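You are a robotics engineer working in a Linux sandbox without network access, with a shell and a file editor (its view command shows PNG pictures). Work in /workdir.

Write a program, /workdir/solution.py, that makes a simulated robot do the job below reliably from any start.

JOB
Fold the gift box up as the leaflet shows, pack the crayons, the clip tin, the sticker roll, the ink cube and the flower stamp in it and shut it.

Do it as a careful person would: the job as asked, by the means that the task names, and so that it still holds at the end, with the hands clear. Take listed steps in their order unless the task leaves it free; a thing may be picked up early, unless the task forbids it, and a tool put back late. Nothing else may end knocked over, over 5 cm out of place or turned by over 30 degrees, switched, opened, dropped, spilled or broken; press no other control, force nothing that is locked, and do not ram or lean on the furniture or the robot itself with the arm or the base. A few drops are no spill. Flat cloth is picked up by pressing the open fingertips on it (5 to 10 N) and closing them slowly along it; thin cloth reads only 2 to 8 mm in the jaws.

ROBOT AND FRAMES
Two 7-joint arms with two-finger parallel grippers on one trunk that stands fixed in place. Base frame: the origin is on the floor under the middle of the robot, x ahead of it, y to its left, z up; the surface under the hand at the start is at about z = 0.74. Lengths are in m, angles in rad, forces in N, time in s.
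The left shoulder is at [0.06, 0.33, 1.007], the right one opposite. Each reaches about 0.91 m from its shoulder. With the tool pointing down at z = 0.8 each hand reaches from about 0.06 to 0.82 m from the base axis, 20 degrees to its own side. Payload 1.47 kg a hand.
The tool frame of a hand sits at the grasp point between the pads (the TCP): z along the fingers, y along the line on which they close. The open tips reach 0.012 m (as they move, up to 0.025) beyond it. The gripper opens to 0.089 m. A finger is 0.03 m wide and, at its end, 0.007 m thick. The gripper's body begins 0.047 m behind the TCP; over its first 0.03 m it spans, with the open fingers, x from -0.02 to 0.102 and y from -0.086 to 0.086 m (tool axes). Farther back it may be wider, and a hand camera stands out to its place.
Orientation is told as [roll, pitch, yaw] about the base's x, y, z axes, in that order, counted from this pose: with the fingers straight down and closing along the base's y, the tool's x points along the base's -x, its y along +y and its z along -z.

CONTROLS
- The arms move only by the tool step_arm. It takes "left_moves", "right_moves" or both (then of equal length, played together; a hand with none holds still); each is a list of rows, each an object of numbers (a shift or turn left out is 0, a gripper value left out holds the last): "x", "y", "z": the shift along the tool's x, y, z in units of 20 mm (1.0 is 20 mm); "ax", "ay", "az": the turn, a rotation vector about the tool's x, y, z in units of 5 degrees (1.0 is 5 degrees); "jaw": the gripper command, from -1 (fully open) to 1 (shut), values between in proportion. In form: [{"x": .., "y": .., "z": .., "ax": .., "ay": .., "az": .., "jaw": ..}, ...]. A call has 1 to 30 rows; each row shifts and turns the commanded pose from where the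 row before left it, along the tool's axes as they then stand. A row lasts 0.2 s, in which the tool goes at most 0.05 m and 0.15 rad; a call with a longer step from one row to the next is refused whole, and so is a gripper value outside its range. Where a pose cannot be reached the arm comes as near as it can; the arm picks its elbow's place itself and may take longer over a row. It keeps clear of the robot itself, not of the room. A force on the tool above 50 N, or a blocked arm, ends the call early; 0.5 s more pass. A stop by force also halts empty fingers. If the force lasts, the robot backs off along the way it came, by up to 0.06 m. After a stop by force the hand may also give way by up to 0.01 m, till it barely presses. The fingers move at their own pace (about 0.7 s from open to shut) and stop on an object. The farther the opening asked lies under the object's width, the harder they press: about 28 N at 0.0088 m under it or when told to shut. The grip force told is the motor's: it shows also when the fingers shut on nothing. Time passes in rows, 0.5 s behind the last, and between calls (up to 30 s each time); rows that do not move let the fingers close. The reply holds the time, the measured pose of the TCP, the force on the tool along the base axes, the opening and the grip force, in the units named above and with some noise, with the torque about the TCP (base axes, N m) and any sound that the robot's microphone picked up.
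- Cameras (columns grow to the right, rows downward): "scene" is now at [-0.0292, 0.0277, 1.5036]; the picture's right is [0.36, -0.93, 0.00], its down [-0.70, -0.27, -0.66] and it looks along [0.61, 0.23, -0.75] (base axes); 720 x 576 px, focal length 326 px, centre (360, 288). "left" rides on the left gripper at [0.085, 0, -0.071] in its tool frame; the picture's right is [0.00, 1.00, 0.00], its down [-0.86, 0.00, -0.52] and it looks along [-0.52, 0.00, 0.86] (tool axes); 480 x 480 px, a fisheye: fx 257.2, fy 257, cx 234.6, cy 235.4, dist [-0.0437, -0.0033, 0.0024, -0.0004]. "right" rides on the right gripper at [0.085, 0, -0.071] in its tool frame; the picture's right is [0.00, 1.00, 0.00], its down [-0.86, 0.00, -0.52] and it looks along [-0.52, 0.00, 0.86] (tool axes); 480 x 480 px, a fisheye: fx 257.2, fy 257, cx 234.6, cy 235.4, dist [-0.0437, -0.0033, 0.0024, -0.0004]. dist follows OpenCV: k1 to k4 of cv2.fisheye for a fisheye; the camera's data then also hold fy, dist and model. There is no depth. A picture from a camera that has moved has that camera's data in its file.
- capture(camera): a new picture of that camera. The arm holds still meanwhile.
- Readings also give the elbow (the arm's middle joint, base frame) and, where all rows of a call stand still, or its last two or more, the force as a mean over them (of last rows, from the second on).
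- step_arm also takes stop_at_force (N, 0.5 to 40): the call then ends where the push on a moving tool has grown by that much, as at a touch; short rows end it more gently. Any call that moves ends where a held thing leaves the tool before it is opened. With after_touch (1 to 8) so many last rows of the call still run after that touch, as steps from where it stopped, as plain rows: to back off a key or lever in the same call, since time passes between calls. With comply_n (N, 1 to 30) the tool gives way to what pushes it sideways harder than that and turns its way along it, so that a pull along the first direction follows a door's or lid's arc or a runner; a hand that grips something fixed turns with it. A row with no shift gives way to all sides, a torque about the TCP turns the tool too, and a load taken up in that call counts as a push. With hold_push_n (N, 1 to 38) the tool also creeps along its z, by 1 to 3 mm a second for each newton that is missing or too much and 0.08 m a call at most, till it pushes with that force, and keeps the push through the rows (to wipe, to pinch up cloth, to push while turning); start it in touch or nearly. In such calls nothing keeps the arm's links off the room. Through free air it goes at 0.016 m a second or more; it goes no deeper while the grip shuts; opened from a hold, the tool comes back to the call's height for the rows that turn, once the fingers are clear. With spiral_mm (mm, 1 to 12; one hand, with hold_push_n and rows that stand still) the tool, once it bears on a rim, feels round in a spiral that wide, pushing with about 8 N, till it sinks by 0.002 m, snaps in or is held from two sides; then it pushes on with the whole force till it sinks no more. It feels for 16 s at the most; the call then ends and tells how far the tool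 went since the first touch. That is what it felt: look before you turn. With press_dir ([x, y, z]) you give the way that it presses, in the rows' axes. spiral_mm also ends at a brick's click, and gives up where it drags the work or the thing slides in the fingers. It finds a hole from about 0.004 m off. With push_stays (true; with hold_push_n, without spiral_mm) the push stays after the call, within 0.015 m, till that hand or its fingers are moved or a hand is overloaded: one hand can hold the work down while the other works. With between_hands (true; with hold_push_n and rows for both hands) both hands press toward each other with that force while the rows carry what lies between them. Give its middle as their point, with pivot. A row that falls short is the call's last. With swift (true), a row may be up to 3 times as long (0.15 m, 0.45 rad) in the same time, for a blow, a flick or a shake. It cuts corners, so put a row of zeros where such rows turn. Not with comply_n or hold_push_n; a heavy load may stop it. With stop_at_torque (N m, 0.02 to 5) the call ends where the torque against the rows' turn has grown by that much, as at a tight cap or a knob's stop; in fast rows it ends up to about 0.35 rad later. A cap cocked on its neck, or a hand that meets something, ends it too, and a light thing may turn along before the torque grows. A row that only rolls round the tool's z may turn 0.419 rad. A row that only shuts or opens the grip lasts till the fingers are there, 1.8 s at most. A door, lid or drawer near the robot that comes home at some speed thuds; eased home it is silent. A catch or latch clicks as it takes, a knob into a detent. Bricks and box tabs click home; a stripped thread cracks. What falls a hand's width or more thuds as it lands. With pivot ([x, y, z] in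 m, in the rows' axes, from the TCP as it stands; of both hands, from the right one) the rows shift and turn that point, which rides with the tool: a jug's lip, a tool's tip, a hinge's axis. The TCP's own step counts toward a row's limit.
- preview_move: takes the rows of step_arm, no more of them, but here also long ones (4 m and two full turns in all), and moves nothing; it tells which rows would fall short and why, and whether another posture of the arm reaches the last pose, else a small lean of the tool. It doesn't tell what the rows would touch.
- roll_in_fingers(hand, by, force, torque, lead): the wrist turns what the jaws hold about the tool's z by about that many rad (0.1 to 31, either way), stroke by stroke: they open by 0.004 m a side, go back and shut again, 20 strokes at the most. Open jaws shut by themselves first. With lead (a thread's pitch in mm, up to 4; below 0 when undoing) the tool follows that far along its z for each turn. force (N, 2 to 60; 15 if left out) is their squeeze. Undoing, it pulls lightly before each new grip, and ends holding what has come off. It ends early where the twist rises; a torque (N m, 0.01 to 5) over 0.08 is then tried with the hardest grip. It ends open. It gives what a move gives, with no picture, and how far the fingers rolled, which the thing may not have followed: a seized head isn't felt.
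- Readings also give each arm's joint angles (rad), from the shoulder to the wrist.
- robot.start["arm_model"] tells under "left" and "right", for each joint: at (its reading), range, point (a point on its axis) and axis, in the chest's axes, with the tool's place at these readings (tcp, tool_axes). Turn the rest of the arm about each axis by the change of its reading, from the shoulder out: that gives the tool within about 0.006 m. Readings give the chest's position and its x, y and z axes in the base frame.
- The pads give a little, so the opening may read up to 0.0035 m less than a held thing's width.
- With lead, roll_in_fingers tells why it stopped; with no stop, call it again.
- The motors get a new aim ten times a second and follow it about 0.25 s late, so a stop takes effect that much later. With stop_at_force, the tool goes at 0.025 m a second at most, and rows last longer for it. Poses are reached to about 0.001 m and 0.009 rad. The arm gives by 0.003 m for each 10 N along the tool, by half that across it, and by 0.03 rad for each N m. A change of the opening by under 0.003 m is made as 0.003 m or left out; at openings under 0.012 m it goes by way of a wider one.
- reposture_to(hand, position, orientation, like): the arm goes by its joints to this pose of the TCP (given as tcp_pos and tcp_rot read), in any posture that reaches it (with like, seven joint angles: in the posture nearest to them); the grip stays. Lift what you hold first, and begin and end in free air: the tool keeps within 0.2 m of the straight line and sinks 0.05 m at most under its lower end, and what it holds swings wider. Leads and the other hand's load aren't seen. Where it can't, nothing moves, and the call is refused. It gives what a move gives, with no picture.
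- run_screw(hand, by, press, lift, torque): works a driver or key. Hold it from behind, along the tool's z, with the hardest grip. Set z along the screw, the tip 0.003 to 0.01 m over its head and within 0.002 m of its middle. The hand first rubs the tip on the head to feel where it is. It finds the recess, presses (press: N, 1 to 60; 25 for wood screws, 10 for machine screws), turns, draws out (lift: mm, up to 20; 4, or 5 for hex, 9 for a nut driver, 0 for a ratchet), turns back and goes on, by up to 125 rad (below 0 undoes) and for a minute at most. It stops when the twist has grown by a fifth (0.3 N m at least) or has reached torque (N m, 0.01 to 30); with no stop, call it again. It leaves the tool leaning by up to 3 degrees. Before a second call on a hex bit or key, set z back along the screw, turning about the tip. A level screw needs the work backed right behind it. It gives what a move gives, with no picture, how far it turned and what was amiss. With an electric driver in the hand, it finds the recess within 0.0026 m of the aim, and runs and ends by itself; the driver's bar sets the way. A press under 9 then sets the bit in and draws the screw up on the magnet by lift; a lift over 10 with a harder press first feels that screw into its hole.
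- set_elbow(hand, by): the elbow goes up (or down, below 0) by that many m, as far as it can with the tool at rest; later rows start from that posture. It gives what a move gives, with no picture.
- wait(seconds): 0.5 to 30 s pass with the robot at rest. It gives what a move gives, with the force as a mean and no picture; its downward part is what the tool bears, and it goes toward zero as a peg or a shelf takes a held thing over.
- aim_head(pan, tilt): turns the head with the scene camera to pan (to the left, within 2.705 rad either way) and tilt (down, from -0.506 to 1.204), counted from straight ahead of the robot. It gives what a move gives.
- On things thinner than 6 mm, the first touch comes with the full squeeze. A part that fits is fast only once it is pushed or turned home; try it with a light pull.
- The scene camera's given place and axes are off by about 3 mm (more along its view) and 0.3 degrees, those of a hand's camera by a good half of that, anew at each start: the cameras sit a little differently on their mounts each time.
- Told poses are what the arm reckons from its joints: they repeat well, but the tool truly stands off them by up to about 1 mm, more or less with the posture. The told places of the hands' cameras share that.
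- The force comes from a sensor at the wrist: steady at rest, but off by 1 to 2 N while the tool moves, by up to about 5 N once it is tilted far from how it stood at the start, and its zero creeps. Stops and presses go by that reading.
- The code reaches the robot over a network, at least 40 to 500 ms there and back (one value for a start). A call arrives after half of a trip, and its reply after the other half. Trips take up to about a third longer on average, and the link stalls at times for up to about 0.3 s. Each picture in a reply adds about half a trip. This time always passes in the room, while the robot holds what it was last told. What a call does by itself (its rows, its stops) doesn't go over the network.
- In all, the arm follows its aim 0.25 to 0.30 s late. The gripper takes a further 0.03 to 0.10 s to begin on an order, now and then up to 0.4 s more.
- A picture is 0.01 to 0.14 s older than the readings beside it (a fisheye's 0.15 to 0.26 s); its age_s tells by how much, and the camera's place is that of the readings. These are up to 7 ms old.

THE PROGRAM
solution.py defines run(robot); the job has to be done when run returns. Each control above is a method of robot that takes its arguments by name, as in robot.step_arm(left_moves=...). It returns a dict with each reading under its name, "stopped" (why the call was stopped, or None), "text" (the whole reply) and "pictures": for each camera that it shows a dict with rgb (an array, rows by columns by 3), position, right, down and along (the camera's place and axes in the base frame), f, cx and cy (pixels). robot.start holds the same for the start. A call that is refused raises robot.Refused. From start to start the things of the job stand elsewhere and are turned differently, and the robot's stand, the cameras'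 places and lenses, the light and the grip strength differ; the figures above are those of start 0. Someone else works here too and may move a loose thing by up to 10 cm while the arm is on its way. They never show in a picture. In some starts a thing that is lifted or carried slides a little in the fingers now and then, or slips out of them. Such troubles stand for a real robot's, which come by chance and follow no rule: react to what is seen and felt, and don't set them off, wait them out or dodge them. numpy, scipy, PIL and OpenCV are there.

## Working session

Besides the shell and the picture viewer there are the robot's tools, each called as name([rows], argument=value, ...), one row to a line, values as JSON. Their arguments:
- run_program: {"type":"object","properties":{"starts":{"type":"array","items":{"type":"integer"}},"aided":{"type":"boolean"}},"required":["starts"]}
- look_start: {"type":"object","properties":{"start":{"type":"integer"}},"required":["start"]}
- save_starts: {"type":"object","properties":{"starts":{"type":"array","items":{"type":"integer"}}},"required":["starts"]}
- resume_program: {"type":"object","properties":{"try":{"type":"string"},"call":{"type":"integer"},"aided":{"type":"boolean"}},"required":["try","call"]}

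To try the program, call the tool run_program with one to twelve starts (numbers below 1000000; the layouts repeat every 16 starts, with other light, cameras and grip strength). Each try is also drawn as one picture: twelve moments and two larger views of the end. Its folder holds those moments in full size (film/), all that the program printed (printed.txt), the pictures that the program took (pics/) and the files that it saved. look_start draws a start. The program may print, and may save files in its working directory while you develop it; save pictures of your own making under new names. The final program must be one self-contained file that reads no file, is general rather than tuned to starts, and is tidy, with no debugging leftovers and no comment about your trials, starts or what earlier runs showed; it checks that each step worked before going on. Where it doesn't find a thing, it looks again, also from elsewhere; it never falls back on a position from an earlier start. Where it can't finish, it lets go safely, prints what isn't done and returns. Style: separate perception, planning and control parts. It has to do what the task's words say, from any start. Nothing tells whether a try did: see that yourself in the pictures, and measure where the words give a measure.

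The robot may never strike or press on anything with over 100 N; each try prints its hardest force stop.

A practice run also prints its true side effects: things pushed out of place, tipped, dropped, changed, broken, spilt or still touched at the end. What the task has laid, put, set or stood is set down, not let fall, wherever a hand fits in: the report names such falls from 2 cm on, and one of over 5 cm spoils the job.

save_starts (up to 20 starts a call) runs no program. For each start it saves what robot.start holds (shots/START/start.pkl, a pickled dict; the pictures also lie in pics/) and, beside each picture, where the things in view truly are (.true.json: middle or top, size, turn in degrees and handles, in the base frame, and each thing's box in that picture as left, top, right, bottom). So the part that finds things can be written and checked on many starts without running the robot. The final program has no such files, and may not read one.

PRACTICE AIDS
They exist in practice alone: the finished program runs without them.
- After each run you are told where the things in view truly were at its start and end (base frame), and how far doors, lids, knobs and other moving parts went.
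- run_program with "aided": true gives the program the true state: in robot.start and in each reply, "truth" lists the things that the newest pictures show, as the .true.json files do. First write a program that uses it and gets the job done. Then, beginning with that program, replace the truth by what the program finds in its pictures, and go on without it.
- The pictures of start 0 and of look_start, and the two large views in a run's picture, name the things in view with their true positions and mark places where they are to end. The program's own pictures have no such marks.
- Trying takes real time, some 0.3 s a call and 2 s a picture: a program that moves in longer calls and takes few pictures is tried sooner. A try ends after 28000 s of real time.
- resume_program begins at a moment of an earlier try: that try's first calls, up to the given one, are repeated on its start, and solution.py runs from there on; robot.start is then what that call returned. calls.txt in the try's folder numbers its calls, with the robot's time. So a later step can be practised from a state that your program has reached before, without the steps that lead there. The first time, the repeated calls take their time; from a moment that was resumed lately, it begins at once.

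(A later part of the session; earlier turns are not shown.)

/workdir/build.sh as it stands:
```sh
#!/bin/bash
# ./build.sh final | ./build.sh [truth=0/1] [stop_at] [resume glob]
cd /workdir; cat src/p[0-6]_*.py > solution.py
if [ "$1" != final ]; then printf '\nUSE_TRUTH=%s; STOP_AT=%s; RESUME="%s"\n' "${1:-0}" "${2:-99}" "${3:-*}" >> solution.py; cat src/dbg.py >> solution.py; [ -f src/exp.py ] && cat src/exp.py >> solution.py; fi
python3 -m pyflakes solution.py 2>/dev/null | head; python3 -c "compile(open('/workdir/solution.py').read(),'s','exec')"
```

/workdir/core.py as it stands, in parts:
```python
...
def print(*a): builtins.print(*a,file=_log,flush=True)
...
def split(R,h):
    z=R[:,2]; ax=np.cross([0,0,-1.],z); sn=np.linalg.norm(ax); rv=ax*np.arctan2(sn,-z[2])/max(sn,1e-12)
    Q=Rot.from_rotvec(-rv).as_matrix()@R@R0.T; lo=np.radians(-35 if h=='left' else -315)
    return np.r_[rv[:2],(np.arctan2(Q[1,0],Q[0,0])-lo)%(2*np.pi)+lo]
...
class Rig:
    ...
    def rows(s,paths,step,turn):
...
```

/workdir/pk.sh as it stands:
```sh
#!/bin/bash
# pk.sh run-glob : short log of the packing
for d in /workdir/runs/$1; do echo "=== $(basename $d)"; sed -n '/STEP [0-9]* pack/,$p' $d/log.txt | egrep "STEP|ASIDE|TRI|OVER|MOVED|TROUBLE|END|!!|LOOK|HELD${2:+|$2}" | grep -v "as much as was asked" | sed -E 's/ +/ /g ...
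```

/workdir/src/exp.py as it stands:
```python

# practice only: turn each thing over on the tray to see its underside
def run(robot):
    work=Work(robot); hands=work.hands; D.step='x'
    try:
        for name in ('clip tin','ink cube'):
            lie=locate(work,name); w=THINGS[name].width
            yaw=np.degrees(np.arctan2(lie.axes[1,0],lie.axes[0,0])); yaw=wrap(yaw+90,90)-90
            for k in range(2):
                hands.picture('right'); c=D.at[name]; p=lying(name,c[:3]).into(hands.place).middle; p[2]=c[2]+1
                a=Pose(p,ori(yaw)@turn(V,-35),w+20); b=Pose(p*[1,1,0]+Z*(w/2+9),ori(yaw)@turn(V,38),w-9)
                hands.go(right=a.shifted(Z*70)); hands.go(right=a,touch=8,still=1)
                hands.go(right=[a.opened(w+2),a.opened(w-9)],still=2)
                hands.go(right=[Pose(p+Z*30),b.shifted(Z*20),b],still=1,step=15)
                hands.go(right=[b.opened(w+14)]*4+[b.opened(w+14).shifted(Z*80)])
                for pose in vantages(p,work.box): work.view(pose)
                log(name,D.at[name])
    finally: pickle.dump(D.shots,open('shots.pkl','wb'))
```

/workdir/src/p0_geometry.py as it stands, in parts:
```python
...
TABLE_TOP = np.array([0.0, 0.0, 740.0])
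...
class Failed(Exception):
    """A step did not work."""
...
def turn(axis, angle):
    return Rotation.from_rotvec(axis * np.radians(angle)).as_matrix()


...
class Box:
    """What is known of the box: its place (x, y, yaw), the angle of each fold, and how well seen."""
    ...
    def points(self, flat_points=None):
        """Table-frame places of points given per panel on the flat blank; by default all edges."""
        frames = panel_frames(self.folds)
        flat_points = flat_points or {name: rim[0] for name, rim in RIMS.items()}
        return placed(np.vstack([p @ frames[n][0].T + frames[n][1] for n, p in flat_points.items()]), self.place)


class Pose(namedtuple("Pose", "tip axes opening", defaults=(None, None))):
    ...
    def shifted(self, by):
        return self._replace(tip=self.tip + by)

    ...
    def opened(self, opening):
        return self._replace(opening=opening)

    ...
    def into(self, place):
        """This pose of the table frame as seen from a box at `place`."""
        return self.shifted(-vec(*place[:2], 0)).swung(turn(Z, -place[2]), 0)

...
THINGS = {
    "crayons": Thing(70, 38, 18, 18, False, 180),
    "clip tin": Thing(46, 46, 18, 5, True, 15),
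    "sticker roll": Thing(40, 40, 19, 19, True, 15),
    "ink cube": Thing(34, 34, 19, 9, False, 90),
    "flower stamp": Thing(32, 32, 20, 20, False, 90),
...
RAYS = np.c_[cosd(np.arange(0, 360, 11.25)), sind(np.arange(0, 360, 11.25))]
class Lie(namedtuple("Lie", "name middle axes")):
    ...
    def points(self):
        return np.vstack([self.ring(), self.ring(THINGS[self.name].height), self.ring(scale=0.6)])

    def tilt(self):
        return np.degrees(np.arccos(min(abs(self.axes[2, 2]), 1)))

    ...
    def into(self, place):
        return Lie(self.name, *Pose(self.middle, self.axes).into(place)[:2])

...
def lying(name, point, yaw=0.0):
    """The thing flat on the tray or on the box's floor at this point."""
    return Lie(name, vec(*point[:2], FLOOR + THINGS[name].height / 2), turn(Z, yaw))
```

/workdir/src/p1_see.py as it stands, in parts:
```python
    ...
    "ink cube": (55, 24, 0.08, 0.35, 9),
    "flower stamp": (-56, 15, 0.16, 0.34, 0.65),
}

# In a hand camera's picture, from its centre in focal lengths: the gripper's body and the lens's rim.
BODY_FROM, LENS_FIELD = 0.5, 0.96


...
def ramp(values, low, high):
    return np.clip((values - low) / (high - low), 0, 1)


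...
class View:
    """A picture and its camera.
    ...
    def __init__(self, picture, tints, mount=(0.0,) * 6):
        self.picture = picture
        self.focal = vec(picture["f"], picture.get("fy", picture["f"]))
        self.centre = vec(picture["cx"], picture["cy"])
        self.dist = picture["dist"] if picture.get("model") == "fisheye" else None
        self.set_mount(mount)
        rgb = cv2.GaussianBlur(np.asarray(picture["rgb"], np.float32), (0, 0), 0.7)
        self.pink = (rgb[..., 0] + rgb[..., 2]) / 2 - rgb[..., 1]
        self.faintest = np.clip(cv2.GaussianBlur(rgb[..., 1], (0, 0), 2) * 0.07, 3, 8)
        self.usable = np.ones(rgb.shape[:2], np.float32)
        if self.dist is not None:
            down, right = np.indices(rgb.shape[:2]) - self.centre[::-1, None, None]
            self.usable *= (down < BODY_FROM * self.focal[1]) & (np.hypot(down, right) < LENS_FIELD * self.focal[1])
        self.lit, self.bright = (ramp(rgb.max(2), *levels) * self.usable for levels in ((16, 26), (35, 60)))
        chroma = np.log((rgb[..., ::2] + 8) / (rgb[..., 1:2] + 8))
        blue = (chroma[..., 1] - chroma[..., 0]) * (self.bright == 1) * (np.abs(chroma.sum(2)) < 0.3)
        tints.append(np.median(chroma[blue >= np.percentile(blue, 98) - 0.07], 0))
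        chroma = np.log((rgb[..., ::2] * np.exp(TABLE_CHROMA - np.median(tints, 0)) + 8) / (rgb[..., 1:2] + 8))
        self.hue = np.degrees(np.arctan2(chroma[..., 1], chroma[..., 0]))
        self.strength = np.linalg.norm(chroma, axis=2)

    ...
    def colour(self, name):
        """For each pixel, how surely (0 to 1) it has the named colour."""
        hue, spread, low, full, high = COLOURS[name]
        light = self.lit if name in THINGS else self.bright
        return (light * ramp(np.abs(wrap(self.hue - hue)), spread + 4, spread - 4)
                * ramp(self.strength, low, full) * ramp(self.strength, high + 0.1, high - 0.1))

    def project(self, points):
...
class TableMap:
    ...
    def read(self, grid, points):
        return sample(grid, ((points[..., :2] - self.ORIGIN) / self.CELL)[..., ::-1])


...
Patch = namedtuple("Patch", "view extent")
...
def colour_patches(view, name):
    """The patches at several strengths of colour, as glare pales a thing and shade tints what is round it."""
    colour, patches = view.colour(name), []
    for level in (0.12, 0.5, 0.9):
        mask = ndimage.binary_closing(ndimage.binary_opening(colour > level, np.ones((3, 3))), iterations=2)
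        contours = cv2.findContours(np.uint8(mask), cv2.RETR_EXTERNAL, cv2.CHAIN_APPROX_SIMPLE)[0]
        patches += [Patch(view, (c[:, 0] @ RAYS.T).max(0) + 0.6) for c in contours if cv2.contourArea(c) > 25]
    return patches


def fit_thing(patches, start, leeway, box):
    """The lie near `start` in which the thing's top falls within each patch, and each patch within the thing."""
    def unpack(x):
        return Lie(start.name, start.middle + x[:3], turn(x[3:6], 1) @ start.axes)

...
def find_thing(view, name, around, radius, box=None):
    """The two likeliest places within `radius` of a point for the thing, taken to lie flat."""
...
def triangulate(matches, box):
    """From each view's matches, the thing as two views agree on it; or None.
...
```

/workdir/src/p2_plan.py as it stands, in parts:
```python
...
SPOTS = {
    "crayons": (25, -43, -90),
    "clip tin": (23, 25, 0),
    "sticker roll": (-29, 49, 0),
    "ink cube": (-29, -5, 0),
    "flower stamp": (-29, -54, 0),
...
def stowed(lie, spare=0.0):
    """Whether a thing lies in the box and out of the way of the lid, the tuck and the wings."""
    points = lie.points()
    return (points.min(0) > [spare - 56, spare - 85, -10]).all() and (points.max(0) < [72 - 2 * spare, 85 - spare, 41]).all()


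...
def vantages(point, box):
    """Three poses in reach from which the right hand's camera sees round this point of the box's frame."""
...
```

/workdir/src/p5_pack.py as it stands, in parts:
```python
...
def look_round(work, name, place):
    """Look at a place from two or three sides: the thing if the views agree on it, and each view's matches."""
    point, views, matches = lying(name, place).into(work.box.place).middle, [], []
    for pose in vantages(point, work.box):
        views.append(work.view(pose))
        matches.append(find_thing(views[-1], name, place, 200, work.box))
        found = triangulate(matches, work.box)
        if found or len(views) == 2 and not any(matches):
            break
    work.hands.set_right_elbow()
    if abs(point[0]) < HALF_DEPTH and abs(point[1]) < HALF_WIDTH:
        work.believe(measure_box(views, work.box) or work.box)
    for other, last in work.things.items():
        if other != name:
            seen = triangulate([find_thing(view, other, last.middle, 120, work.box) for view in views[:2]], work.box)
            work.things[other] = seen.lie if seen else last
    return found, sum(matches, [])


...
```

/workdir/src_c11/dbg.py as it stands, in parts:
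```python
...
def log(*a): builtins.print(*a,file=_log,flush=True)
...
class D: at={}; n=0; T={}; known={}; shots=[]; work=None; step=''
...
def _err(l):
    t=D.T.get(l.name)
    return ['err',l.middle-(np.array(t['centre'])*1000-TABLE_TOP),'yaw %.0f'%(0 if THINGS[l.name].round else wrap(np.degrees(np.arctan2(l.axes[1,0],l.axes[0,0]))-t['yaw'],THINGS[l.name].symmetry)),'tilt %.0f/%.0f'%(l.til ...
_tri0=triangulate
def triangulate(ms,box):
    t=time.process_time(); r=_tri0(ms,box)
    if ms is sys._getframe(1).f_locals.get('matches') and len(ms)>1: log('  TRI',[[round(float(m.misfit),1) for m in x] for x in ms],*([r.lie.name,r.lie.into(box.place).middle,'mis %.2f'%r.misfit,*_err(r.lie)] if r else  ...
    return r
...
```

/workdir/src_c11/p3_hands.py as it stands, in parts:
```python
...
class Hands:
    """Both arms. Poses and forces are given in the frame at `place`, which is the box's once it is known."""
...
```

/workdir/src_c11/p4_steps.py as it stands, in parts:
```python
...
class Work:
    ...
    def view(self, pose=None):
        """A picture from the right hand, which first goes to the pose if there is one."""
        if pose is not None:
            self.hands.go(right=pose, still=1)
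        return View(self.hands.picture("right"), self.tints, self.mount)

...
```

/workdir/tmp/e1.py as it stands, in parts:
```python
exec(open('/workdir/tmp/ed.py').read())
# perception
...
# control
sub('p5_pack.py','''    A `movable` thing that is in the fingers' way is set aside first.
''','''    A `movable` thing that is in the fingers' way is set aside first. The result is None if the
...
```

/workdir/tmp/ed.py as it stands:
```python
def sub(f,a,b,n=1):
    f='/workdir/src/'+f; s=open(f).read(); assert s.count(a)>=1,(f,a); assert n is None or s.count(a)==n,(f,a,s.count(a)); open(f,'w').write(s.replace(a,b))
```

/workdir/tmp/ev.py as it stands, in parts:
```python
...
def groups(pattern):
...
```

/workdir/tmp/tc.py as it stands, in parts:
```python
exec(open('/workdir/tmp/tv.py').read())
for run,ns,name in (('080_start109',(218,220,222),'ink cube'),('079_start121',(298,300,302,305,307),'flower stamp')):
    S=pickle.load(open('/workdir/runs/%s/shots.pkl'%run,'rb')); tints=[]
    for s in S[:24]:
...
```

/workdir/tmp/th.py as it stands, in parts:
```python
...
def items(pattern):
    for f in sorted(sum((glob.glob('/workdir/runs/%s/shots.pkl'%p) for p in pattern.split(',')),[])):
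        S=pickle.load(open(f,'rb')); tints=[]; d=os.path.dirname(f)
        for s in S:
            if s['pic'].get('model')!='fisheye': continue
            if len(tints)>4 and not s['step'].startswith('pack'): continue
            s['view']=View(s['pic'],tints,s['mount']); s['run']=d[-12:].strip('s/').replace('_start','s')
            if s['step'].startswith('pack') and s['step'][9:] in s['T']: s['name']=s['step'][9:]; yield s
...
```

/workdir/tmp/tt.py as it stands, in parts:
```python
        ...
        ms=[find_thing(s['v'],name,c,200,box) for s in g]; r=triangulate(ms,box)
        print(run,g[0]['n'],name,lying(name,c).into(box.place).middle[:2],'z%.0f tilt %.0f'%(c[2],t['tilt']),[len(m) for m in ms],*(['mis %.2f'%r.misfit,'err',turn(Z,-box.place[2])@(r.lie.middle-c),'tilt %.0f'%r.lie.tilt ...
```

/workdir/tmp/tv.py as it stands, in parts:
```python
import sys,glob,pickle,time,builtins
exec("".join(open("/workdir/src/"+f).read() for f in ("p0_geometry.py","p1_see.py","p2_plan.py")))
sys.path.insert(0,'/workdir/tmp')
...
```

View /tmp/c.png

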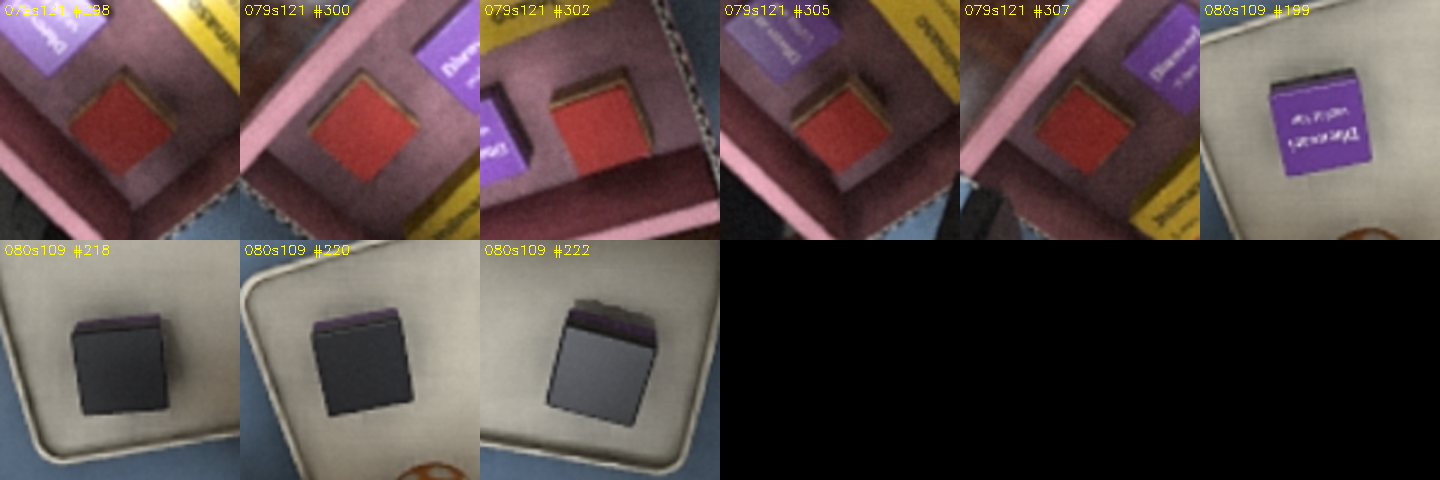

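```bash
cd /workdir; rm src/exp.py; cp -r src src_c12; cat > /tmp/e.py <<'E'
exec(open('/workdir/tmp/ed.py').read())
sub('p1_see.py','''    "flower stamp": (-56, 15, 0.16, 0.34, 0.65),
}
''','''    "flower stamp": (-56, 15, 0.16, 0.34, 0.65),
    "red": (-5, 14, 0.7, 0.9, 9),
    "black": (0, 190, -1, 0, 0.12),
}
UNDERSIDES = {"flower stamp": "red", "ink cube": "black"}
''')
sub('p1_see.py','''        self.lit, self.bright = (ramp(rgb.max(2), *levels) * self.usable for levels in ((16, 26), (35, 60)))
''','''        self.lit, self.bright, self.dark = (ramp(rgb.max(2), *levels) * self.usable
                                            for levels in ((16, 26), (35, 60), (100, 70)))
''')
sub('p1_see.py','''        light = self.lit if name in THINGS else self.bright
''','''        light = {"table": self.bright, "card": self.bright, "black": self.dark}.get(name, self.lit)
''')
sub('p1_see.py','''    colour, patches = view.colour(name), []
    for level in (0.12, 0.5, 0.9):
        mask = ndimage.binary_closing(ndimage.binary_opening(colour > level, np.ones((3, 3))), iterations=2)
        contours = cv2.findContours(np.uint8(mask), cv2.RETR_EXTERNAL, cv2.CHAIN_APPROX_SIMPLE)[0]
        patches += [Patch(view, (c[:, 0] @ RAYS.T).max(0) + 0.6) for c in contours if cv2.contourArea(c) > 25]
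    return patches
''','''    colour, patches = view.colour(name), []
    masks = [colour > level for level in (0.12, 0.5, 0.9)]
    if name in UNDERSIDES and view.dist is not None:
        masks.append(masks[1] | (view.colour(UNDERSIDES[name]) > 0.5))
    for mask in masks:
        mask = ndimage.binary_closing(ndimage.binary_opening(mask, np.ones((3, 3))), iterations=2)
        for contour in cv2.findContours(np.uint8(mask), cv2.RETR_EXTERNAL, cv2.CHAIN_APPROX_SIMPLE)[0]:
            extent = (contour[:, 0] @ RAYS.T).max(0) + 0.6
            if cv2.contourArea(contour) > 25 and not any(np.allclose(extent, patch.extent) for patch in patches):
                patches.append(Patch(view, extent))
    return patches
''')
E
python3 /tmp/e.py; cat > tmp/tu.py <<'E'
# offline: find/triangulate given name on given calls: tu.py run:calls:name
exec(open('/workdir/tmp/tv.py').read())
for a in sys.argv[1:]:
    r,c,name=a.split(':'); S=pickle.load(open(glob.glob('/workdir/runs/%s/shots.pkl'%r.replace('s','_start',1))[0],'rb')); tints=[]
    name=[k for k in THINGS if name in k][0]
    for s in S: s['v']=View(s['pic'],tints,s['mount']) if s['pic'].get('model')=='fisheye' else None
    g=[s for s in S if str(s['n']) in c.split(',')]; t=g[-1]['T'][name]
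    c=np.array(t['centre'])*1000-TABLE_TOP; box=Box(g[0]['place'],g[0]['folds']); t0=time.time()
    ms=[find_thing(s['v'],name,c,200,box) for s in g]; r=triangulate(ms,box)
    print(a,'z%.0f tilt %.0f'%(c[2],t['tilt']),[[(round(float(m.misfit),1),(m.lie.middle-c)[:2].round().tolist()) for m in x] for x in ms],*(['mis %.2f'%r.misfit,'err',turn(Z,-box.place[2])@(r.lie.middle-c),'tilt %.0f'%r.lie.tilt()] if r else ['none']),'%.1fs'%(time.time()-t0))
E
python3 tmp/tu.py 079s121:298,300:stamp 079s121:298,300,302:stamp 079s121:305,307:stamp 080s109:218,220:cube 080s109:218,220,222:cube 080s109:208,210,212:cube 080s109:209,211,213:cube
```

```text
079s121:298,300:stamp z13 tilt 180 [[(1.6, [13.0, 103.0]), (4.3, [-2.0, -1.0])], [(3.5, [2.0, -2.0]), (3.2, [14.0, 99.0])]] none 0.3s
079s121:298,300,302:stamp z13 tilt 180 [[(1.6, [13.0, 103.0]), (4.3, [-2.0, -1.0])], [(3.5, [2.0, -2.0]), (3.2, [14.0, 99.0])], [(2.5, [-1.0, 0.0]), (3.7, [68.0, -11.0])]] none 1.3s
079s121:305,307:stamp z13 tilt 180 [[(3.1, [3.0, -1.0])], [(3.3, [2.0, -1.0]), (5.3, [10.0, 105.0])]] none 0.2s
080s109:218,220:cube z13 tilt 180 [[(0.5, [0.0, 1.0])], [(0.4, [-1.0, 0.0])]] mis 0.49 err [-0.4  0.4 -0.1] tilt 0 0.2s
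080s109:218,220,222:cube z13 tilt 180 [[(0.5, [0.0, 1.0])], [(0.4, [-1.0, 0.0])], [(3.2, [0.0, -6.0])]] mis 0.49 err [-0.4  0.4 -0.1] tilt 0 0.3s
080s109:208,210,212:cube z21 tilt 90 [[(4.8, [1.0, -5.0])], []] none 0.3s
080s109:209,211,213:cube z21 tilt 90 [[]] none 0.2s
```

```bash
cd /workdir; cat > tmp/mk.py <<'E'
# masks: mk.py out R run:calls:name
exec(open('/workdir/tmp/tv.py').read())
R=int(sys.argv[2]); rows=[]
for a in sys.argv[3:]:
    r,c,name=a.split(':'); S=pickle.load(open(glob.glob('/workdir/runs/%s/shots.pkl'%r.replace('s','_start',1))[0],'rb')); tints=[]
    name=[k for k in THINGS if name in k][0]
    for s in S:
        v=View(s['pic'],tints,s['mount']) if s['pic'].get('model')=='fisheye' else None
        if str(s['n']) in c.split(','):
            t=s['T'][name]; cc=np.array(t['centre'])*1000-TABLE_TOP; x,y=v.project(cc).astype(int)
            cr=lambda im:cv2.resize(cv2.copyMakeBorder(np.ascontiguousarray(im),R,R,R,R,0)[y:y+2*R,x:x+2*R],(240,240),interpolation=cv2.INTER_NEAREST)
            im=cr(s['pic']['rgb'][...,::-1]); m=cr(np.uint8(255*np.dstack([v.colour(name)*0,v.colour(name),v.colour(UNDERSIDES.get(name,name))])))
            if t['tilt']>170 or t['tilt']<5:
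              for p in v.project(lying(name,cc,t['yaw']).points()[:64]): cv2.circle(m,tuple(((p-[x,y]+R+.5)*120/R).astype(int)),1,(255,255,255),-1)
            rows.append(np.vstack([im,m]))
cv2.imwrite(sys.argv[1],np.hstack(rows))
E
python3 tmp/mk.py /tmp/c.png 45 079s121:298,300,302,305:stamp 080s109:208,210:cube
```

```text
(no output)
```

View /tmp/c.png

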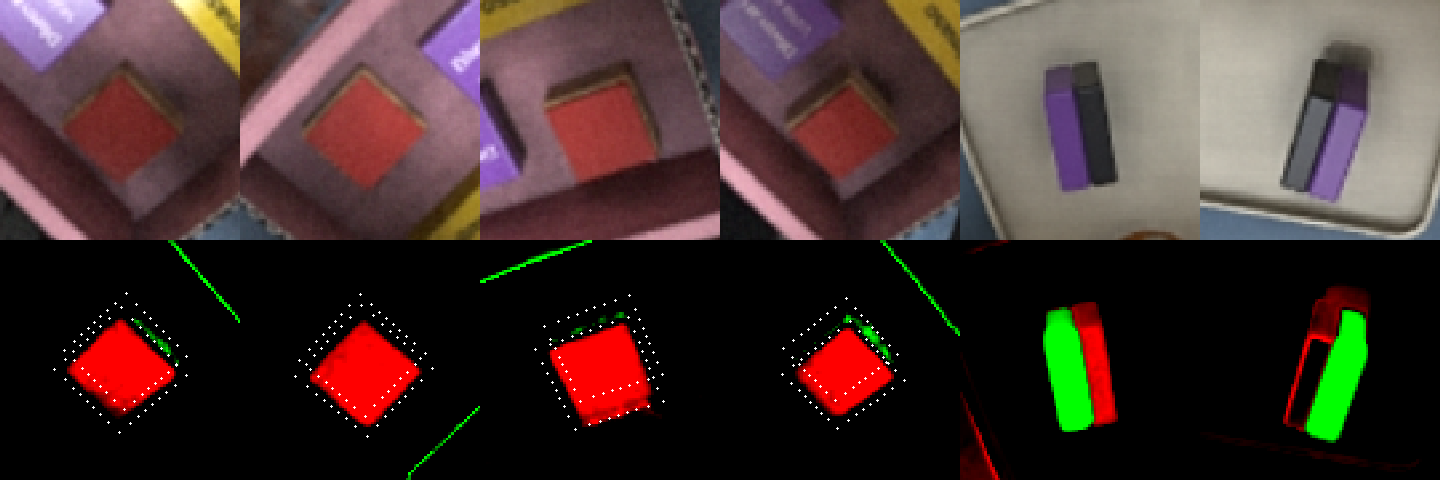

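```bash
cd /workdir; cat > /tmp/e.py <<'E'
exec(open('/workdir/tmp/ed.py').read())
sub('p1_see.py','''UNDERSIDES = {"flower stamp": "red", "ink cube": "black"}
''','''# The colour that a thing shows once it has tumbled over, and the width in pixels of the rim round it.
UNDERSIDES = {"flower stamp": ("red", 3.2), "ink cube": ("black", 0)}
''')
sub('p1_see.py','''        masks.append(masks[1] | (view.colour(UNDERSIDES[name]) > 0.5))
''','''        underside, rim = UNDERSIDES[name]
        masks.append(masks[1] | (ndimage.distance_transform_edt(view.colour(underside) < 0.5) <= rim))
''')
sub('p1_see.py','''(0, 190, -1, 0, 0.12)''','''(0, 190, -1, 0, 0.15)''')
E
python3 /tmp/e.py; sed -i 's/v.colour(UNDERSIDES.get(name,name))/v.colour(UNDERSIDES.get(name,[name])[0])/' tmp/mk.py;  python3 tmp/tu.py 079s121:298,300:stamp 079s121:298,300,302:stamp 079s121:305,307:stamp 080s109:218,220:cube 080s109:218,220,222:cube 080s109:208,210,212:cube; python3 - <<'E'
import pickle
S=pickle.load(open('/workdir/runs/080_start109/shots.pkl','rb')); print([(s['n'],s['T'].get('ink cube',{}).get('tilt')) for s in S])
E
```

```text
079s121:298,300:stamp z13 tilt 180 [[(1.2, [0.0, -0.0]), (1.6, [13.0, 103.0])], [(0.6, [1.0, -1.0]), (3.2, [14.0, 99.0])]] none 0.3s
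079s121:298,300,302:stamp z13 tilt 180 [[(1.2, [0.0, -0.0]), (1.6, [13.0, 103.0])], [(0.6, [1.0, -1.0]), (3.2, [14.0, 99.0])], [(0.7, [-2.0, 0.0]), (3.7, [68.0, -11.0])]] mis 0.72 err [-0.5 -0.8  2.6] tilt 8 1.3s
079s121:305,307:stamp z13 tilt 180 [[(0.6, [1.0, -0.0])], [(0.6, [2.0, -0.0]), (5.3, [10.0, 105.0])]] mis 0.68 err [1.1 0.1 0.5] tilt 0 0.2s
080s109:218,220:cube z13 tilt 180 [[(0.8, [1.0, 1.0])], [(0.4, [-1.0, 0.0])]] mis 0.77 err [-0.2  0.3 -0.1] tilt 0 0.4s
080s109:218,220,222:cube z13 tilt 180 [[(0.8, [1.0, 1.0])], [(0.4, [-1.0, 0.0])], [(2.7, [1.0, -5.0])]] mis 0.77 err [-0.2  0.3 -0.1] tilt 0 0.7s
080s109:208,210,212:cube z21 tilt 90 [[(4.0, [2.0, -3.0])], [(6.0, [37.0, -73.0])]] none 0.4s
[(166, 0), (168, 0), (170, 0), (177, 0), (179, 0), (181, 0), (182, 0), (189, 0), (191, 0), (193, 0), (195, 0), (197, 0), (199, 0), (206, 90), (208, 90), (210, 90), (211, 90), (218, 180), (220, 180), (222, 180)]
```

```bash
cd /workdir; python3 tmp/tu.py 080s109:206,208,210:cube; python3 - <<'E'
import pickle
S=pickle.load(open('/workdir/runs/080_start109/shots.pkl','rb')); print([(s['n'],s['T'].get('clip tin',{}).get('tilt')) for s in S])
E
python3 tmp/tu.py 080s109:177,179,181:tin 080s109:189,191,193:tin 080s109:189,191:tin;  python3 tmp/mk.py /tmp/c.png 45 080s109:206,208,210,218,220,222:cube
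```

```text
080s109:206,208,210:cube z21 tilt 90 [[(2.4, [-4.0, -3.0]), (3.7, [82.0, 188.0])], [(4.0, [2.0, -3.0])], [(6.0, [37.0, -73.0])]] mis 0.58 err [-0.2 -0.  -0.4] tilt 89 1.0s
[(166, 0), (168, 0), (170, 0), (177, 81), (179, 81), (181, 81), (182, 81), (189, 180), (191, 180), (193, 180), (195, 180), (197, 180), (199, 180), (206, 180), (208, 180), (210, 180), (211, 180), (218, 180), (220, 180), (222, 180)]
080s109:177,179,181:tin z26 tilt 81 [[(4.6, [-4.0, -5.0])], [(4.7, [5.0, -5.0])], [(4.5, [-6.0, 3.0])]] mis 0.47 err [-1.2  2.2  0.5] tilt 90 1.1s
080s109:189,191,193:tin z13 tilt 180 [[(0.2, [-1.0, 1.0])], [(0.2, [-1.0, 0.0])], [(0.2, [-1.0, -0.0])]] mis 0.19 err [-0.6 -0.  -0.5] tilt 0 0.2s
080s109:189,191:tin z13 tilt 180 [[(0.2, [-1.0, 1.0])], [(0.2, [-1.0, 0.0])]] mis 0.21 err [-0.6  0.4 -0.5] tilt 0 0.1s
```

View /tmp/c.png

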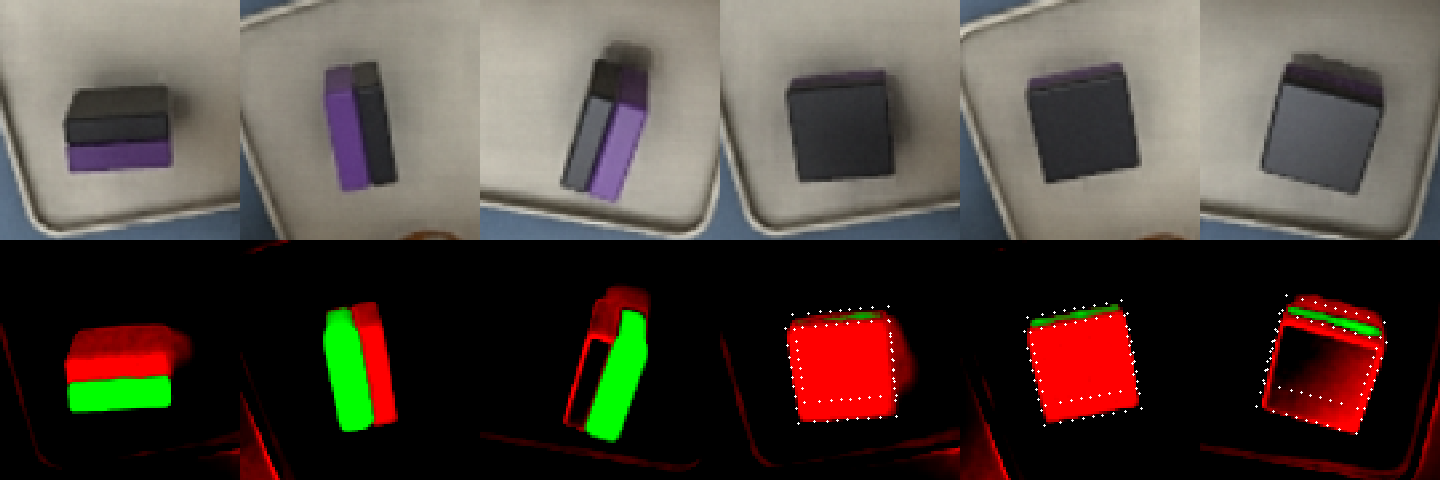

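```bash
cd /workdir; cat > /tmp/e.py <<'E'
exec(open('/workdir/tmp/ed.py').read())
sub('p1_see.py','''(0, 190, -1, 0, 0.15)''','''(0, 190, -1, 0, 0.12)''')
sub('p5_pack.py','''    point, views, matches = lying(name, place).into(work.box.place).middle, [], []
    for pose in vantages(point, work.box):
        views.append(work.view(pose))
        matches.append(find_thing(views[-1], name, place, 200, work.box))
''','''    def another_thing(match):
        return any(np.linalg.norm((lie.middle - match.lie.middle)[:2]) < 12
                   for other, lie in work.things.items() if other != name)

    point, views, matches = lying(name, place).into(work.box.place).middle, [], []
    for pose in vantages(point, work.box):
        views.append(work.view(pose))
        matches.append([m for m in find_thing(views[-1], name, place, 200, work.box) if not another_thing(m)])
''')
E
python3 /tmp/e.py; cat > tmp/treg.py <<'E'
# offline regression: cube and stamp in all look_round groups
exec(open('/workdir/tmp/tv.py').read())
import collections; st=collections.Counter()
for f in sorted(glob.glob('/workdir/runs/%s/shots.pkl'%sys.argv[1])):
    S=pickle.load(open(f,'rb')); tints=[]; groups=[]
    for s in S:
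        s['v']=View(s['pic'],tints,s['mount']) if s['pic'].get('model')=='fisheye' else None
        if s['where'].startswith('look_round'):
            if groups and s['n']-groups[-1][-1]['n']<=3 and len(groups[-1])<3: groups[-1].append(s)
            else: groups.append([s])
    for g in groups:
        name=g[0]['step'][9:]; t=g[-1]['T'].get(name)
        if not t or name not in('ink cube','flower stamp'): continue
        c=np.array(t['centre'])*1000-TABLE_TOP; box=Box(g[0]['place'],g[0]['folds']); t0=time.time()
        ms=[find_thing(s['v'],name,c,200,box) for s in g]; r=triangulate(ms,box); st['n']+=1
        e=r.lie.middle-c if r else None
        if r is None or np.linalg.norm(e)>2.2: print(f.split('/')[-2],g[0]['n'],name,'z%.0f tilt %.0f'%(c[2],t['tilt']),[len(m) for m in ms],*(['mis %.2f'%r.misfit,'err',e,'tilt %.0f'%r.lie.tilt()] if r else ['none']),'%.1fs'%(time.time()-t0))
print(st)
E
python3 tmp/treg.py '07[37]*'
```

```text
073_start100 233 ink cube z13 tilt 0 [1] none 0.2s
073_start100 247 ink cube z12 tilt 0 [1, 1, 2] mis 0.42 err [ 3.1 -0.3  1. ] tilt 0 0.5s
073_start100 254 flower stamp z14 tilt 0 [1] none 0.1s
073_start100 268 flower stamp z13 tilt 0 [2, 1, 2] mis 0.77 err [ 3.  -0.7 -2.1] tilt 2 1.6s
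073_start101 229 ink cube z13 tilt 0 [1] none 0.1s
073_start101 250 flower stamp z14 tilt 0 [1] none 0.1s
073_start101 264 flower stamp z13 tilt 0 [1, 1, 1] mis 0.62 err [ 1.1  0.5 -2.4] tilt 0 1.3s
073_start102 235 ink cube z13 tilt 0 [1] none 0.2s
073_start102 256 flower stamp z14 tilt 0 [1] none 0.1s
073_start103 245 ink cube z13 tilt 0 [1] none 0.1s
073_start103 266 flower stamp z14 tilt 0 [1] none 0.1s
073_start104 473 ink cube z13 tilt 0 [1] none 0.1s
073_start104 494 flower stamp z14 tilt 0 [1] none 0.2s
073_start106 231 ink cube z13 tilt 0 [1] none 0.1s
073_start106 252 flower stamp z14 tilt 0 [1] none 0.1s
073_start107 232 ink cube z13 tilt 0 [1] none 0.2s
073_start107 253 flower stamp z14 tilt 0 [1] none 0.1s
073_start108 234 ink cube z13 tilt 0 [1] none 0.2s
073_start108 255 flower stamp z14 tilt 0 [1] none 0.2s
073_start108 269 flower stamp z13 tilt 0 [1, 1, 1] mis 0.63 err [ 0.2 -1.4 -2.2] tilt 0 1.4s
073_start96 234 ink cube z13 tilt 0 [2] none 0.2s
073_start96 248 ink cube z12 tilt 0 [2, 2, 1] mis 0.40 err [2.  0.3 0.9] tilt 0 0.7s
073_start96 255 flower stamp z14 tilt 0 [2] none 0.2s
073_start96 269 flower stamp z13 tilt 0 [1, 1, 1] mis 0.51 err [ 1.8 -0.1 -2.4] tilt 0 1.4s
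073_start97 237 ink cube z13 tilt 0 [1] none 0.2s
073_start97 258 flower stamp z14 tilt 0 [1] none 0.2s
077_start109 231 ink cube z13 tilt 0 [1] none 0.1s
077_start109 252 flower stamp z14 tilt 0 [1] none 0.1s
077_start111 237 ink cube z13 tilt 0 [1] none 0.2s
077_start111 251 ink cube z12 tilt 0 [2, 1, 1] mis 0.53 err [0.3 2.  0.9] tilt 0 0.6s
077_start111 258 flower stamp z14 tilt 0 [1] none 0.1s
077_start111 272 flower stamp z13 tilt 0 [2, 1, 1] mis 0.59 err [ 1.1  0.9 -2.3] tilt 0 1.5s
077_start112 233 ink cube z13 tilt 0 [1] none 0.1s
077_start112 254 flower stamp z14 tilt 0 [1] none 0.2s
077_start113 233 ink cube z13 tilt 0 [2] none 0.2s
077_start113 254 flower stamp z14 tilt 0 [1] none 0.1s
077_start114 233 ink cube z13 tilt 0 [1] none 0.1s
077_start114 254 flower stamp z14 tilt 0 [1] none 0.1s
077_start115 241 ink cube z13 tilt 0 [1] none 0.1s
077_start115 262 flower stamp z14 tilt 0 [1] none 0.1s
077_start116 233 ink cube z13 tilt 0 [1] none 0.1s
077_start116 254 flower stamp z14 tilt 0 [1] none 0.1s
077_start116 268 flower stamp z13 tilt 0 [2, 2, 1] mis 0.66 err [-0.4  1.  -1.9] tilt 2 1.5s
077_start117 232 ink cube z13 tilt 0 [1] none 0.1s
077_start117 253 flower stamp z14 tilt 0 [1] none 0.1s
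077_start118 231 ink cube z13 tilt 0 [1] none 0.2s
077_start118 252 flower stamp z14 tilt 0 [1] none 0.2s
077_start119 232 ink cube z13 tilt 0 [1] none 0.2s
077_start119 253 flower stamp z14 tilt 0 [1] none 0.2s
077_start121 236 ink cube z13 tilt 0 [1] none 0.2s
077_start121 257 flower stamp z14 tilt 0 [1] none 0.1s
077_start121 305 flower stamp z19 tilt 90 [2, 1, 2] mis 1.52 err [ 0.6 -6.9 -5.4] tilt 0 2.5s
077_start121 343 flower stamp z19 tilt 90 [1, 1, 1] mis 0.86 err [1.8 1.7 2.2] tilt 40 2.3s
077_start121 368 flower stamp z19 tilt 90 [1, 1, 1] mis 0.93 err [0.9 0.4 3.1] tilt 55 2.4s
077_start121 394 flower stamp z19 tilt 90 [1, 1, 1] mis 1.18 err [ 0.6 -2.4  0.6] tilt 90 3.1s
Counter({'n': 90})
```

```bash
cd /workdir; awk 'length>120{print FILENAME": "FNR": "$0}' src/p[0-6]*.py; ./build.sh 0 99 '077_start121'
```

```text
src/p2_plan.py: 128:     return (points.min(0) > [spare - 56, spare - 85, -10]).all() and (points.max(0) < [72 - 2 * spare, 85 - spare, 41]).all()
src/p2_plan.py: 138:     own, taken = SPOTS[name], np.vstack([np.zeros((0, 2))] + [other.points()[:, :2] for other in others if stowed(other, -20)])
```

resume_program(try="077_start121", call=253, aided=true)

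```text
start 121: the program ran to its end; ended at 643 s after 47 calls; force stops 0; side effects: none; picture: runs/081_start121/film.png
truly, at the start (base frame, m): gift box middle [0.616, 0.32, 0.741], turned -86.0 degrees; crayons middle [0.454, -0.032, 0.753], turned 110.0 degrees; gift box inside top [0.617, 0.32, 0.743], turned -86.0 degrees; clip tin middle [0.609, -0.011, 0.753], turned 124.0 degrees; sticker roll middle [0.503, 0.04, 0.753], turned 114.0 degrees; ink cube middle [0.572, 0.071, 0.753], turned 108.0 degrees; flower stamp middle [0.54, -0.042, 0.754], turned 122.0 degrees; gift box inner wall middle [0.473, 0.31, 0.741], turned to 0.0 degrees (shut 90.0, open 0.0); gift box wall top middle [0.498, 0.312, 0.741], turned to -0.0 degrees (shut 90.0, open 0.0); gift box front wall middle [0.523, 0.314, 0.741], turned to -0.0 degrees (shut 90.0, open 0.0); gift box right front ear middle [0.529, 0.201, 0.741], turned to -0.0 degrees (shut 90.0, open 0.0); cream goods tray middle [0.522, -0.001, 0.745], turned 114.0 degrees; rag middle [0.577, -0.267, 0.75], its own corners [[0.436, -0.167, 0.741], [0.438, -0.34, 0.744], [0.723, -0.389, 0.741], [0.712, -0.175, 0.741]], 58% lying open; gift box left front ear middle [0.512, 0.426, 0.741], turned to -0.0 degrees (shut 90.0, open 0.0); gift box right side middle [0.624, 0.207, 0.741], turned to 0.0 degrees (shut 90.0, open 0.0); gift box left side middle [0.607, 0.433, 0.741], turned to 0.0 degrees (shut 90.0, open 0.0)
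truly, at the end (base frame, m): gift box middle [0.419, 0.278, 0.741], turned -92.0 degrees; crayons middle [0.443, 0.235, 0.752], turned 88.0 degrees; gift box inside top [0.421, 0.278, 0.743], turned -92.0 degrees; clip tin middle [0.444, 0.298, 0.752], turned 46.0 degrees; sticker roll middle [0.392, 0.329, 0.752], turned 119.0 degrees; ink cube middle [0.391, 0.275, 0.752], turned 88.0 degrees; flower stamp middle [0.387, 0.224, 0.753], turned 178.0 degrees; gift box right lid wing middle [0.42, 0.191, 0.766], turned to 90.5 degrees (shut 90.0, open 0.0); gift box right side middle [0.416, 0.186, 0.763], turned to 89.4 degrees (shut 90.0, open 0.0); gift box right back ear middle [0.485, 0.208, 0.763], turned to 89.6 degrees (shut 90.0, open 0.0); gift box lid middle [0.426, 0.277, 0.782], turned to 94.2 degrees (shut 90.0, open 0.0); gift box wall top middle [0.351, 0.281, 0.785], turned to 83.1 degrees (shut 90.0, open 0.0); gift box inner wall middle [0.355, 0.28, 0.764], turned to 95.9 degrees (shut 90.0, open 0.0); gift box lid flap middle [0.359, 0.28, 0.762], turned to 85.5 degrees (shut 90.0, open 0.0); gift box back wall middle [0.492, 0.275, 0.763], turned to 88.0 degrees (shut 90.0, open 0.0); gift box front wall middle [0.348, 0.281, 0.763], turned to 89.3 degrees (shut 90.0, open 0.0)
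truly, parts that move: gift box inner wall turns from 90 (shut) to 0 (open) degrees: 0 at the start, 0 to 95.9 on the way, 95.9 at the end; gift box wall top turns from 90 (shut) to 0 (open) degrees: -0 at the start, -0 to 83.1 on the way, 83.1 at the end; gift box front wall turns from 90 (shut) to 0 (open) degrees: -0 at the start, -0 to 89.4 on the way, 89.3 at the end; gift box right front ear turns from 90 (shut) to 0 (open) degrees: -0 at the start, -0 to 89.5 on the way, 89.5 at the end; gift box left front ear turns from 90 (shut) to 0 (open) degrees: -0 at the start, -0 to -0 on the way, -0 at the end; gift box right side turns from 90 (shut) to 0 (open) degrees: 0 at the start, 0 to 89.4 on the way, 89.4 at the end; gift box left side turns from 90 (shut) to 0 (open) degrees: 0 at the start, 0 to 89.4 on the way, 89.4 at the end; gift box right back ear turns from 90 (shut) to 0 (open) degrees: 85.4 at the start, 85.4 to 90.9 on the way, 89.6 at the end
The box is folded, packed and shut.
```

```bash
cd /workdir; cat > /tmp/e.py <<'E'
exec(open('/workdir/tmp/ed.py').read())
sub('p2_plan.py','''    points = lie.points()
    return (points.min(0) > [spare - 56, spare - 85, -10]).all() and (points.max(0) < [72 - 2 * spare, 85 - spare, 41]).all()
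''','''    points, low, high = lie.points(), (spare - 56, spare - 85, -10), (72 - 2 * spare, 85 - spare, 41)
    return ((points > low) & (points < high)).all()
''')
sub('p2_plan.py','''    own, taken = SPOTS[name], np.vstack([np.zeros((0, 2))] + [other.points()[:, :2] for other in others if stowed(other, -20)])
''','''    own = SPOTS[name]
    taken = np.reshape([other.points()[:, :2] for other in others if stowed(other, -20)], (-1, 2))
''')
E
python3 /tmp/e.py; cat > src/exp.py <<'E'

# practice only: open the jaws once per thing somewhere on the carry, to try the recovery
_play1=Hands._play; _dropped=set()
def _playd(self,frames,options):
    if self.carrying and D.step not in _dropped and len(frames)>6:
        _dropped.add(D.step); rng=np.random.default_rng(int(self.reading['time_s']*1000)+SEED)
        v=np.array([f['right'].into(self.place).tip[1] for f in frames])
        want=rng.choice([rng.uniform(-125,-60),rng.uniform(-125,-60),rng.uniform(v.min(),v.max())])
        k=max(1,int(np.argmin(np.abs(v-want)))); p=frames[k]['right']; p=p.shifted(turn(Z,self.place[2])@V*np.clip(want-v[k],-12,12))
        log('  DROP at',p.into(self.place).tip)
        o=p.opened(p.opening+14); _play1(self,frames[:k]+[{'right':p},{'right':o},{'right':o},{'right':o},{'right':p},{'right':p}],options)
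        raise Failed('left the tool (harness)')
    return _play1(self,frames,options)
Hands._play=_playd
SEED=0
E
sed -i 's/STEP|ASIDE/STEP|DROP|ASIDE/' pk.sh; ./build.sh 0 99 '077*'
```

```text
(no output)
```

resume_program(try="077_start109", call=164, aided=true)

```text
start 109: the program ran to its end; ended at 849 s after 256 calls; force stops 0; side effects: flower stamp was let fall 5 cm into its place; picture: runs/082_start109/film.png
truly, at the start (base frame, m): gift box middle [0.464, 0.218, 0.741], turned -97.0 degrees; crayons middle [0.618, -0.143, 0.753], turned -122.0 degrees; gift box inside top [0.466, 0.218, 0.743], turned -97.0 degrees; clip tin middle [0.506, -0.033, 0.753], turned -108.0 degrees; sticker roll middle [0.53, -0.148, 0.753], turned -118.0 degrees; ink cube middle [0.464, -0.113, 0.753], turned -124.0 degrees; flower stamp middle [0.572, -0.068, 0.754], turned -110.0 degrees; gift box right side middle [0.451, 0.106, 0.741], turned to 0.0 degrees (shut 90.0, open 0.0); gift box right front ear middle [0.357, 0.117, 0.741], turned to -0.0 degrees (shut 90.0, open 0.0); gift box front wall middle [0.372, 0.229, 0.741], turned to -0.0 degrees (shut 90.0, open 0.0); gift box wall top middle [0.347, 0.232, 0.741], turned to -0.0 degrees (shut 90.0, open 0.0); gift box right back ear middle [0.543, 0.095, 0.741], turned to 0.0 degrees (shut 90.0, open 0.0); gift box back wall middle [0.557, 0.208, 0.741], turned to -0.0 degrees (shut 90.0, open 0.0); gift box inner wall middle [0.323, 0.234, 0.741], turned to 0.0 degrees (shut 90.0, open 0.0); gift box left side middle [0.477, 0.331, 0.741], turned to 0.0 degrees (shut 90.0, open 0.0); gift box left front ear middle [0.382, 0.341, 0.741], turned to -0.0 degrees (shut 90.0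, open 0.0)
truly, at the end (base frame, m): gift box middle [0.418, 0.157, 0.741], turned -86.0 degrees; crayons middle [0.447, 0.115, 0.752], turned -85.0 degrees; gift box inside top [0.42, 0.158, 0.743], turned -86.0 degrees; clip tin middle [0.44, 0.185, 0.752], turned -144.0 degrees; sticker roll middle [0.386, 0.205, 0.752], turned -117.0 degrees; ink cube middle [0.389, 0.15, 0.752], turned 4.0 degrees; flower stamp middle [0.394, 0.09, 0.753], turned -86.0 degrees; gift box right lid wing middle [0.429, 0.071, 0.766], turned to 90.4 degrees (shut 90.0, open 0.0); gift box right side middle [0.425, 0.066, 0.763], turned to 89.3 degrees (shut 90.0, open 0.0); gift box right back ear middle [0.491, 0.095, 0.763], turned to 89.9 degrees (shut 90.0, open 0.0); gift box lid middle [0.425, 0.158, 0.783], turned to 93.9 degrees (shut 90.0, open 0.0); gift box wall top middle [0.35, 0.152, 0.785], turned to 82.8 degrees (shut 90.0, open 0.0); gift box lid flap middle [0.358, 0.153, 0.764], turned to 85.8 degrees (shut 90.0, open 0.0); gift box inner wall middle [0.354, 0.153, 0.764], turned to 96.2 degrees (shut 90.0, open 0.0); gift box front wall middle [0.347, 0.152, 0.763], turned to 89.4 degrees (shut 90.0, open 0.0); gift box back wall middle [0.49, 0.163, 0.763], turned to 87.7 degrees (shut 90.0, open 0.0)
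truly, parts that move: gift box right side turns from 90 (shut) to 0 (open) degrees: 0 at the start, 0 to 89.3 on the way, 89.3 at the end; gift box right front ear turns from 90 (shut) to 0 (open) degrees: -0 at the start, -0 to -0 on the way, -0 at the end; gift box front wall turns from 90 (shut) to 0 (open) degrees: -0 at the start, -0 to 89.4 on the way, 89.4 at the end; gift box wall top turns from 90 (shut) to 0 (open) degrees: -0 at the start, -0 to 82.8 on the way, 82.8 at the end; gift box right back ear turns from 90 (shut) to 0 (open) degrees: 0 at the start, 0 to 91.1 on the way, 89.9 at the end; gift box back wall turns from 90 (shut) to 0 (open) degrees: -0 at the start, -0 to 90.6 on the way, 87.7 at the end; gift box inner wall turns from 90 (shut) to 0 (open) degrees: 0 at the start, 0 to 96.2 on the way, 96.2 at the end; gift box left side turns from 90 (shut) to 0 (open) degrees: 0 at the start, 0 to 89.3 on the way, 89.3 at the end
Trouble while trying to pack the crayons: left the tool (harness).
Trouble while trying to pack the clip tin: left the tool (harness).
Trouble while trying to pack the sticker roll: left the tool (harness).
Trouble while trying to pack the ink cube: left the tool (harness).
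Trouble while trying to pack the flower stamp: left the tool (harness).
The box is folded, packed and shut.
```

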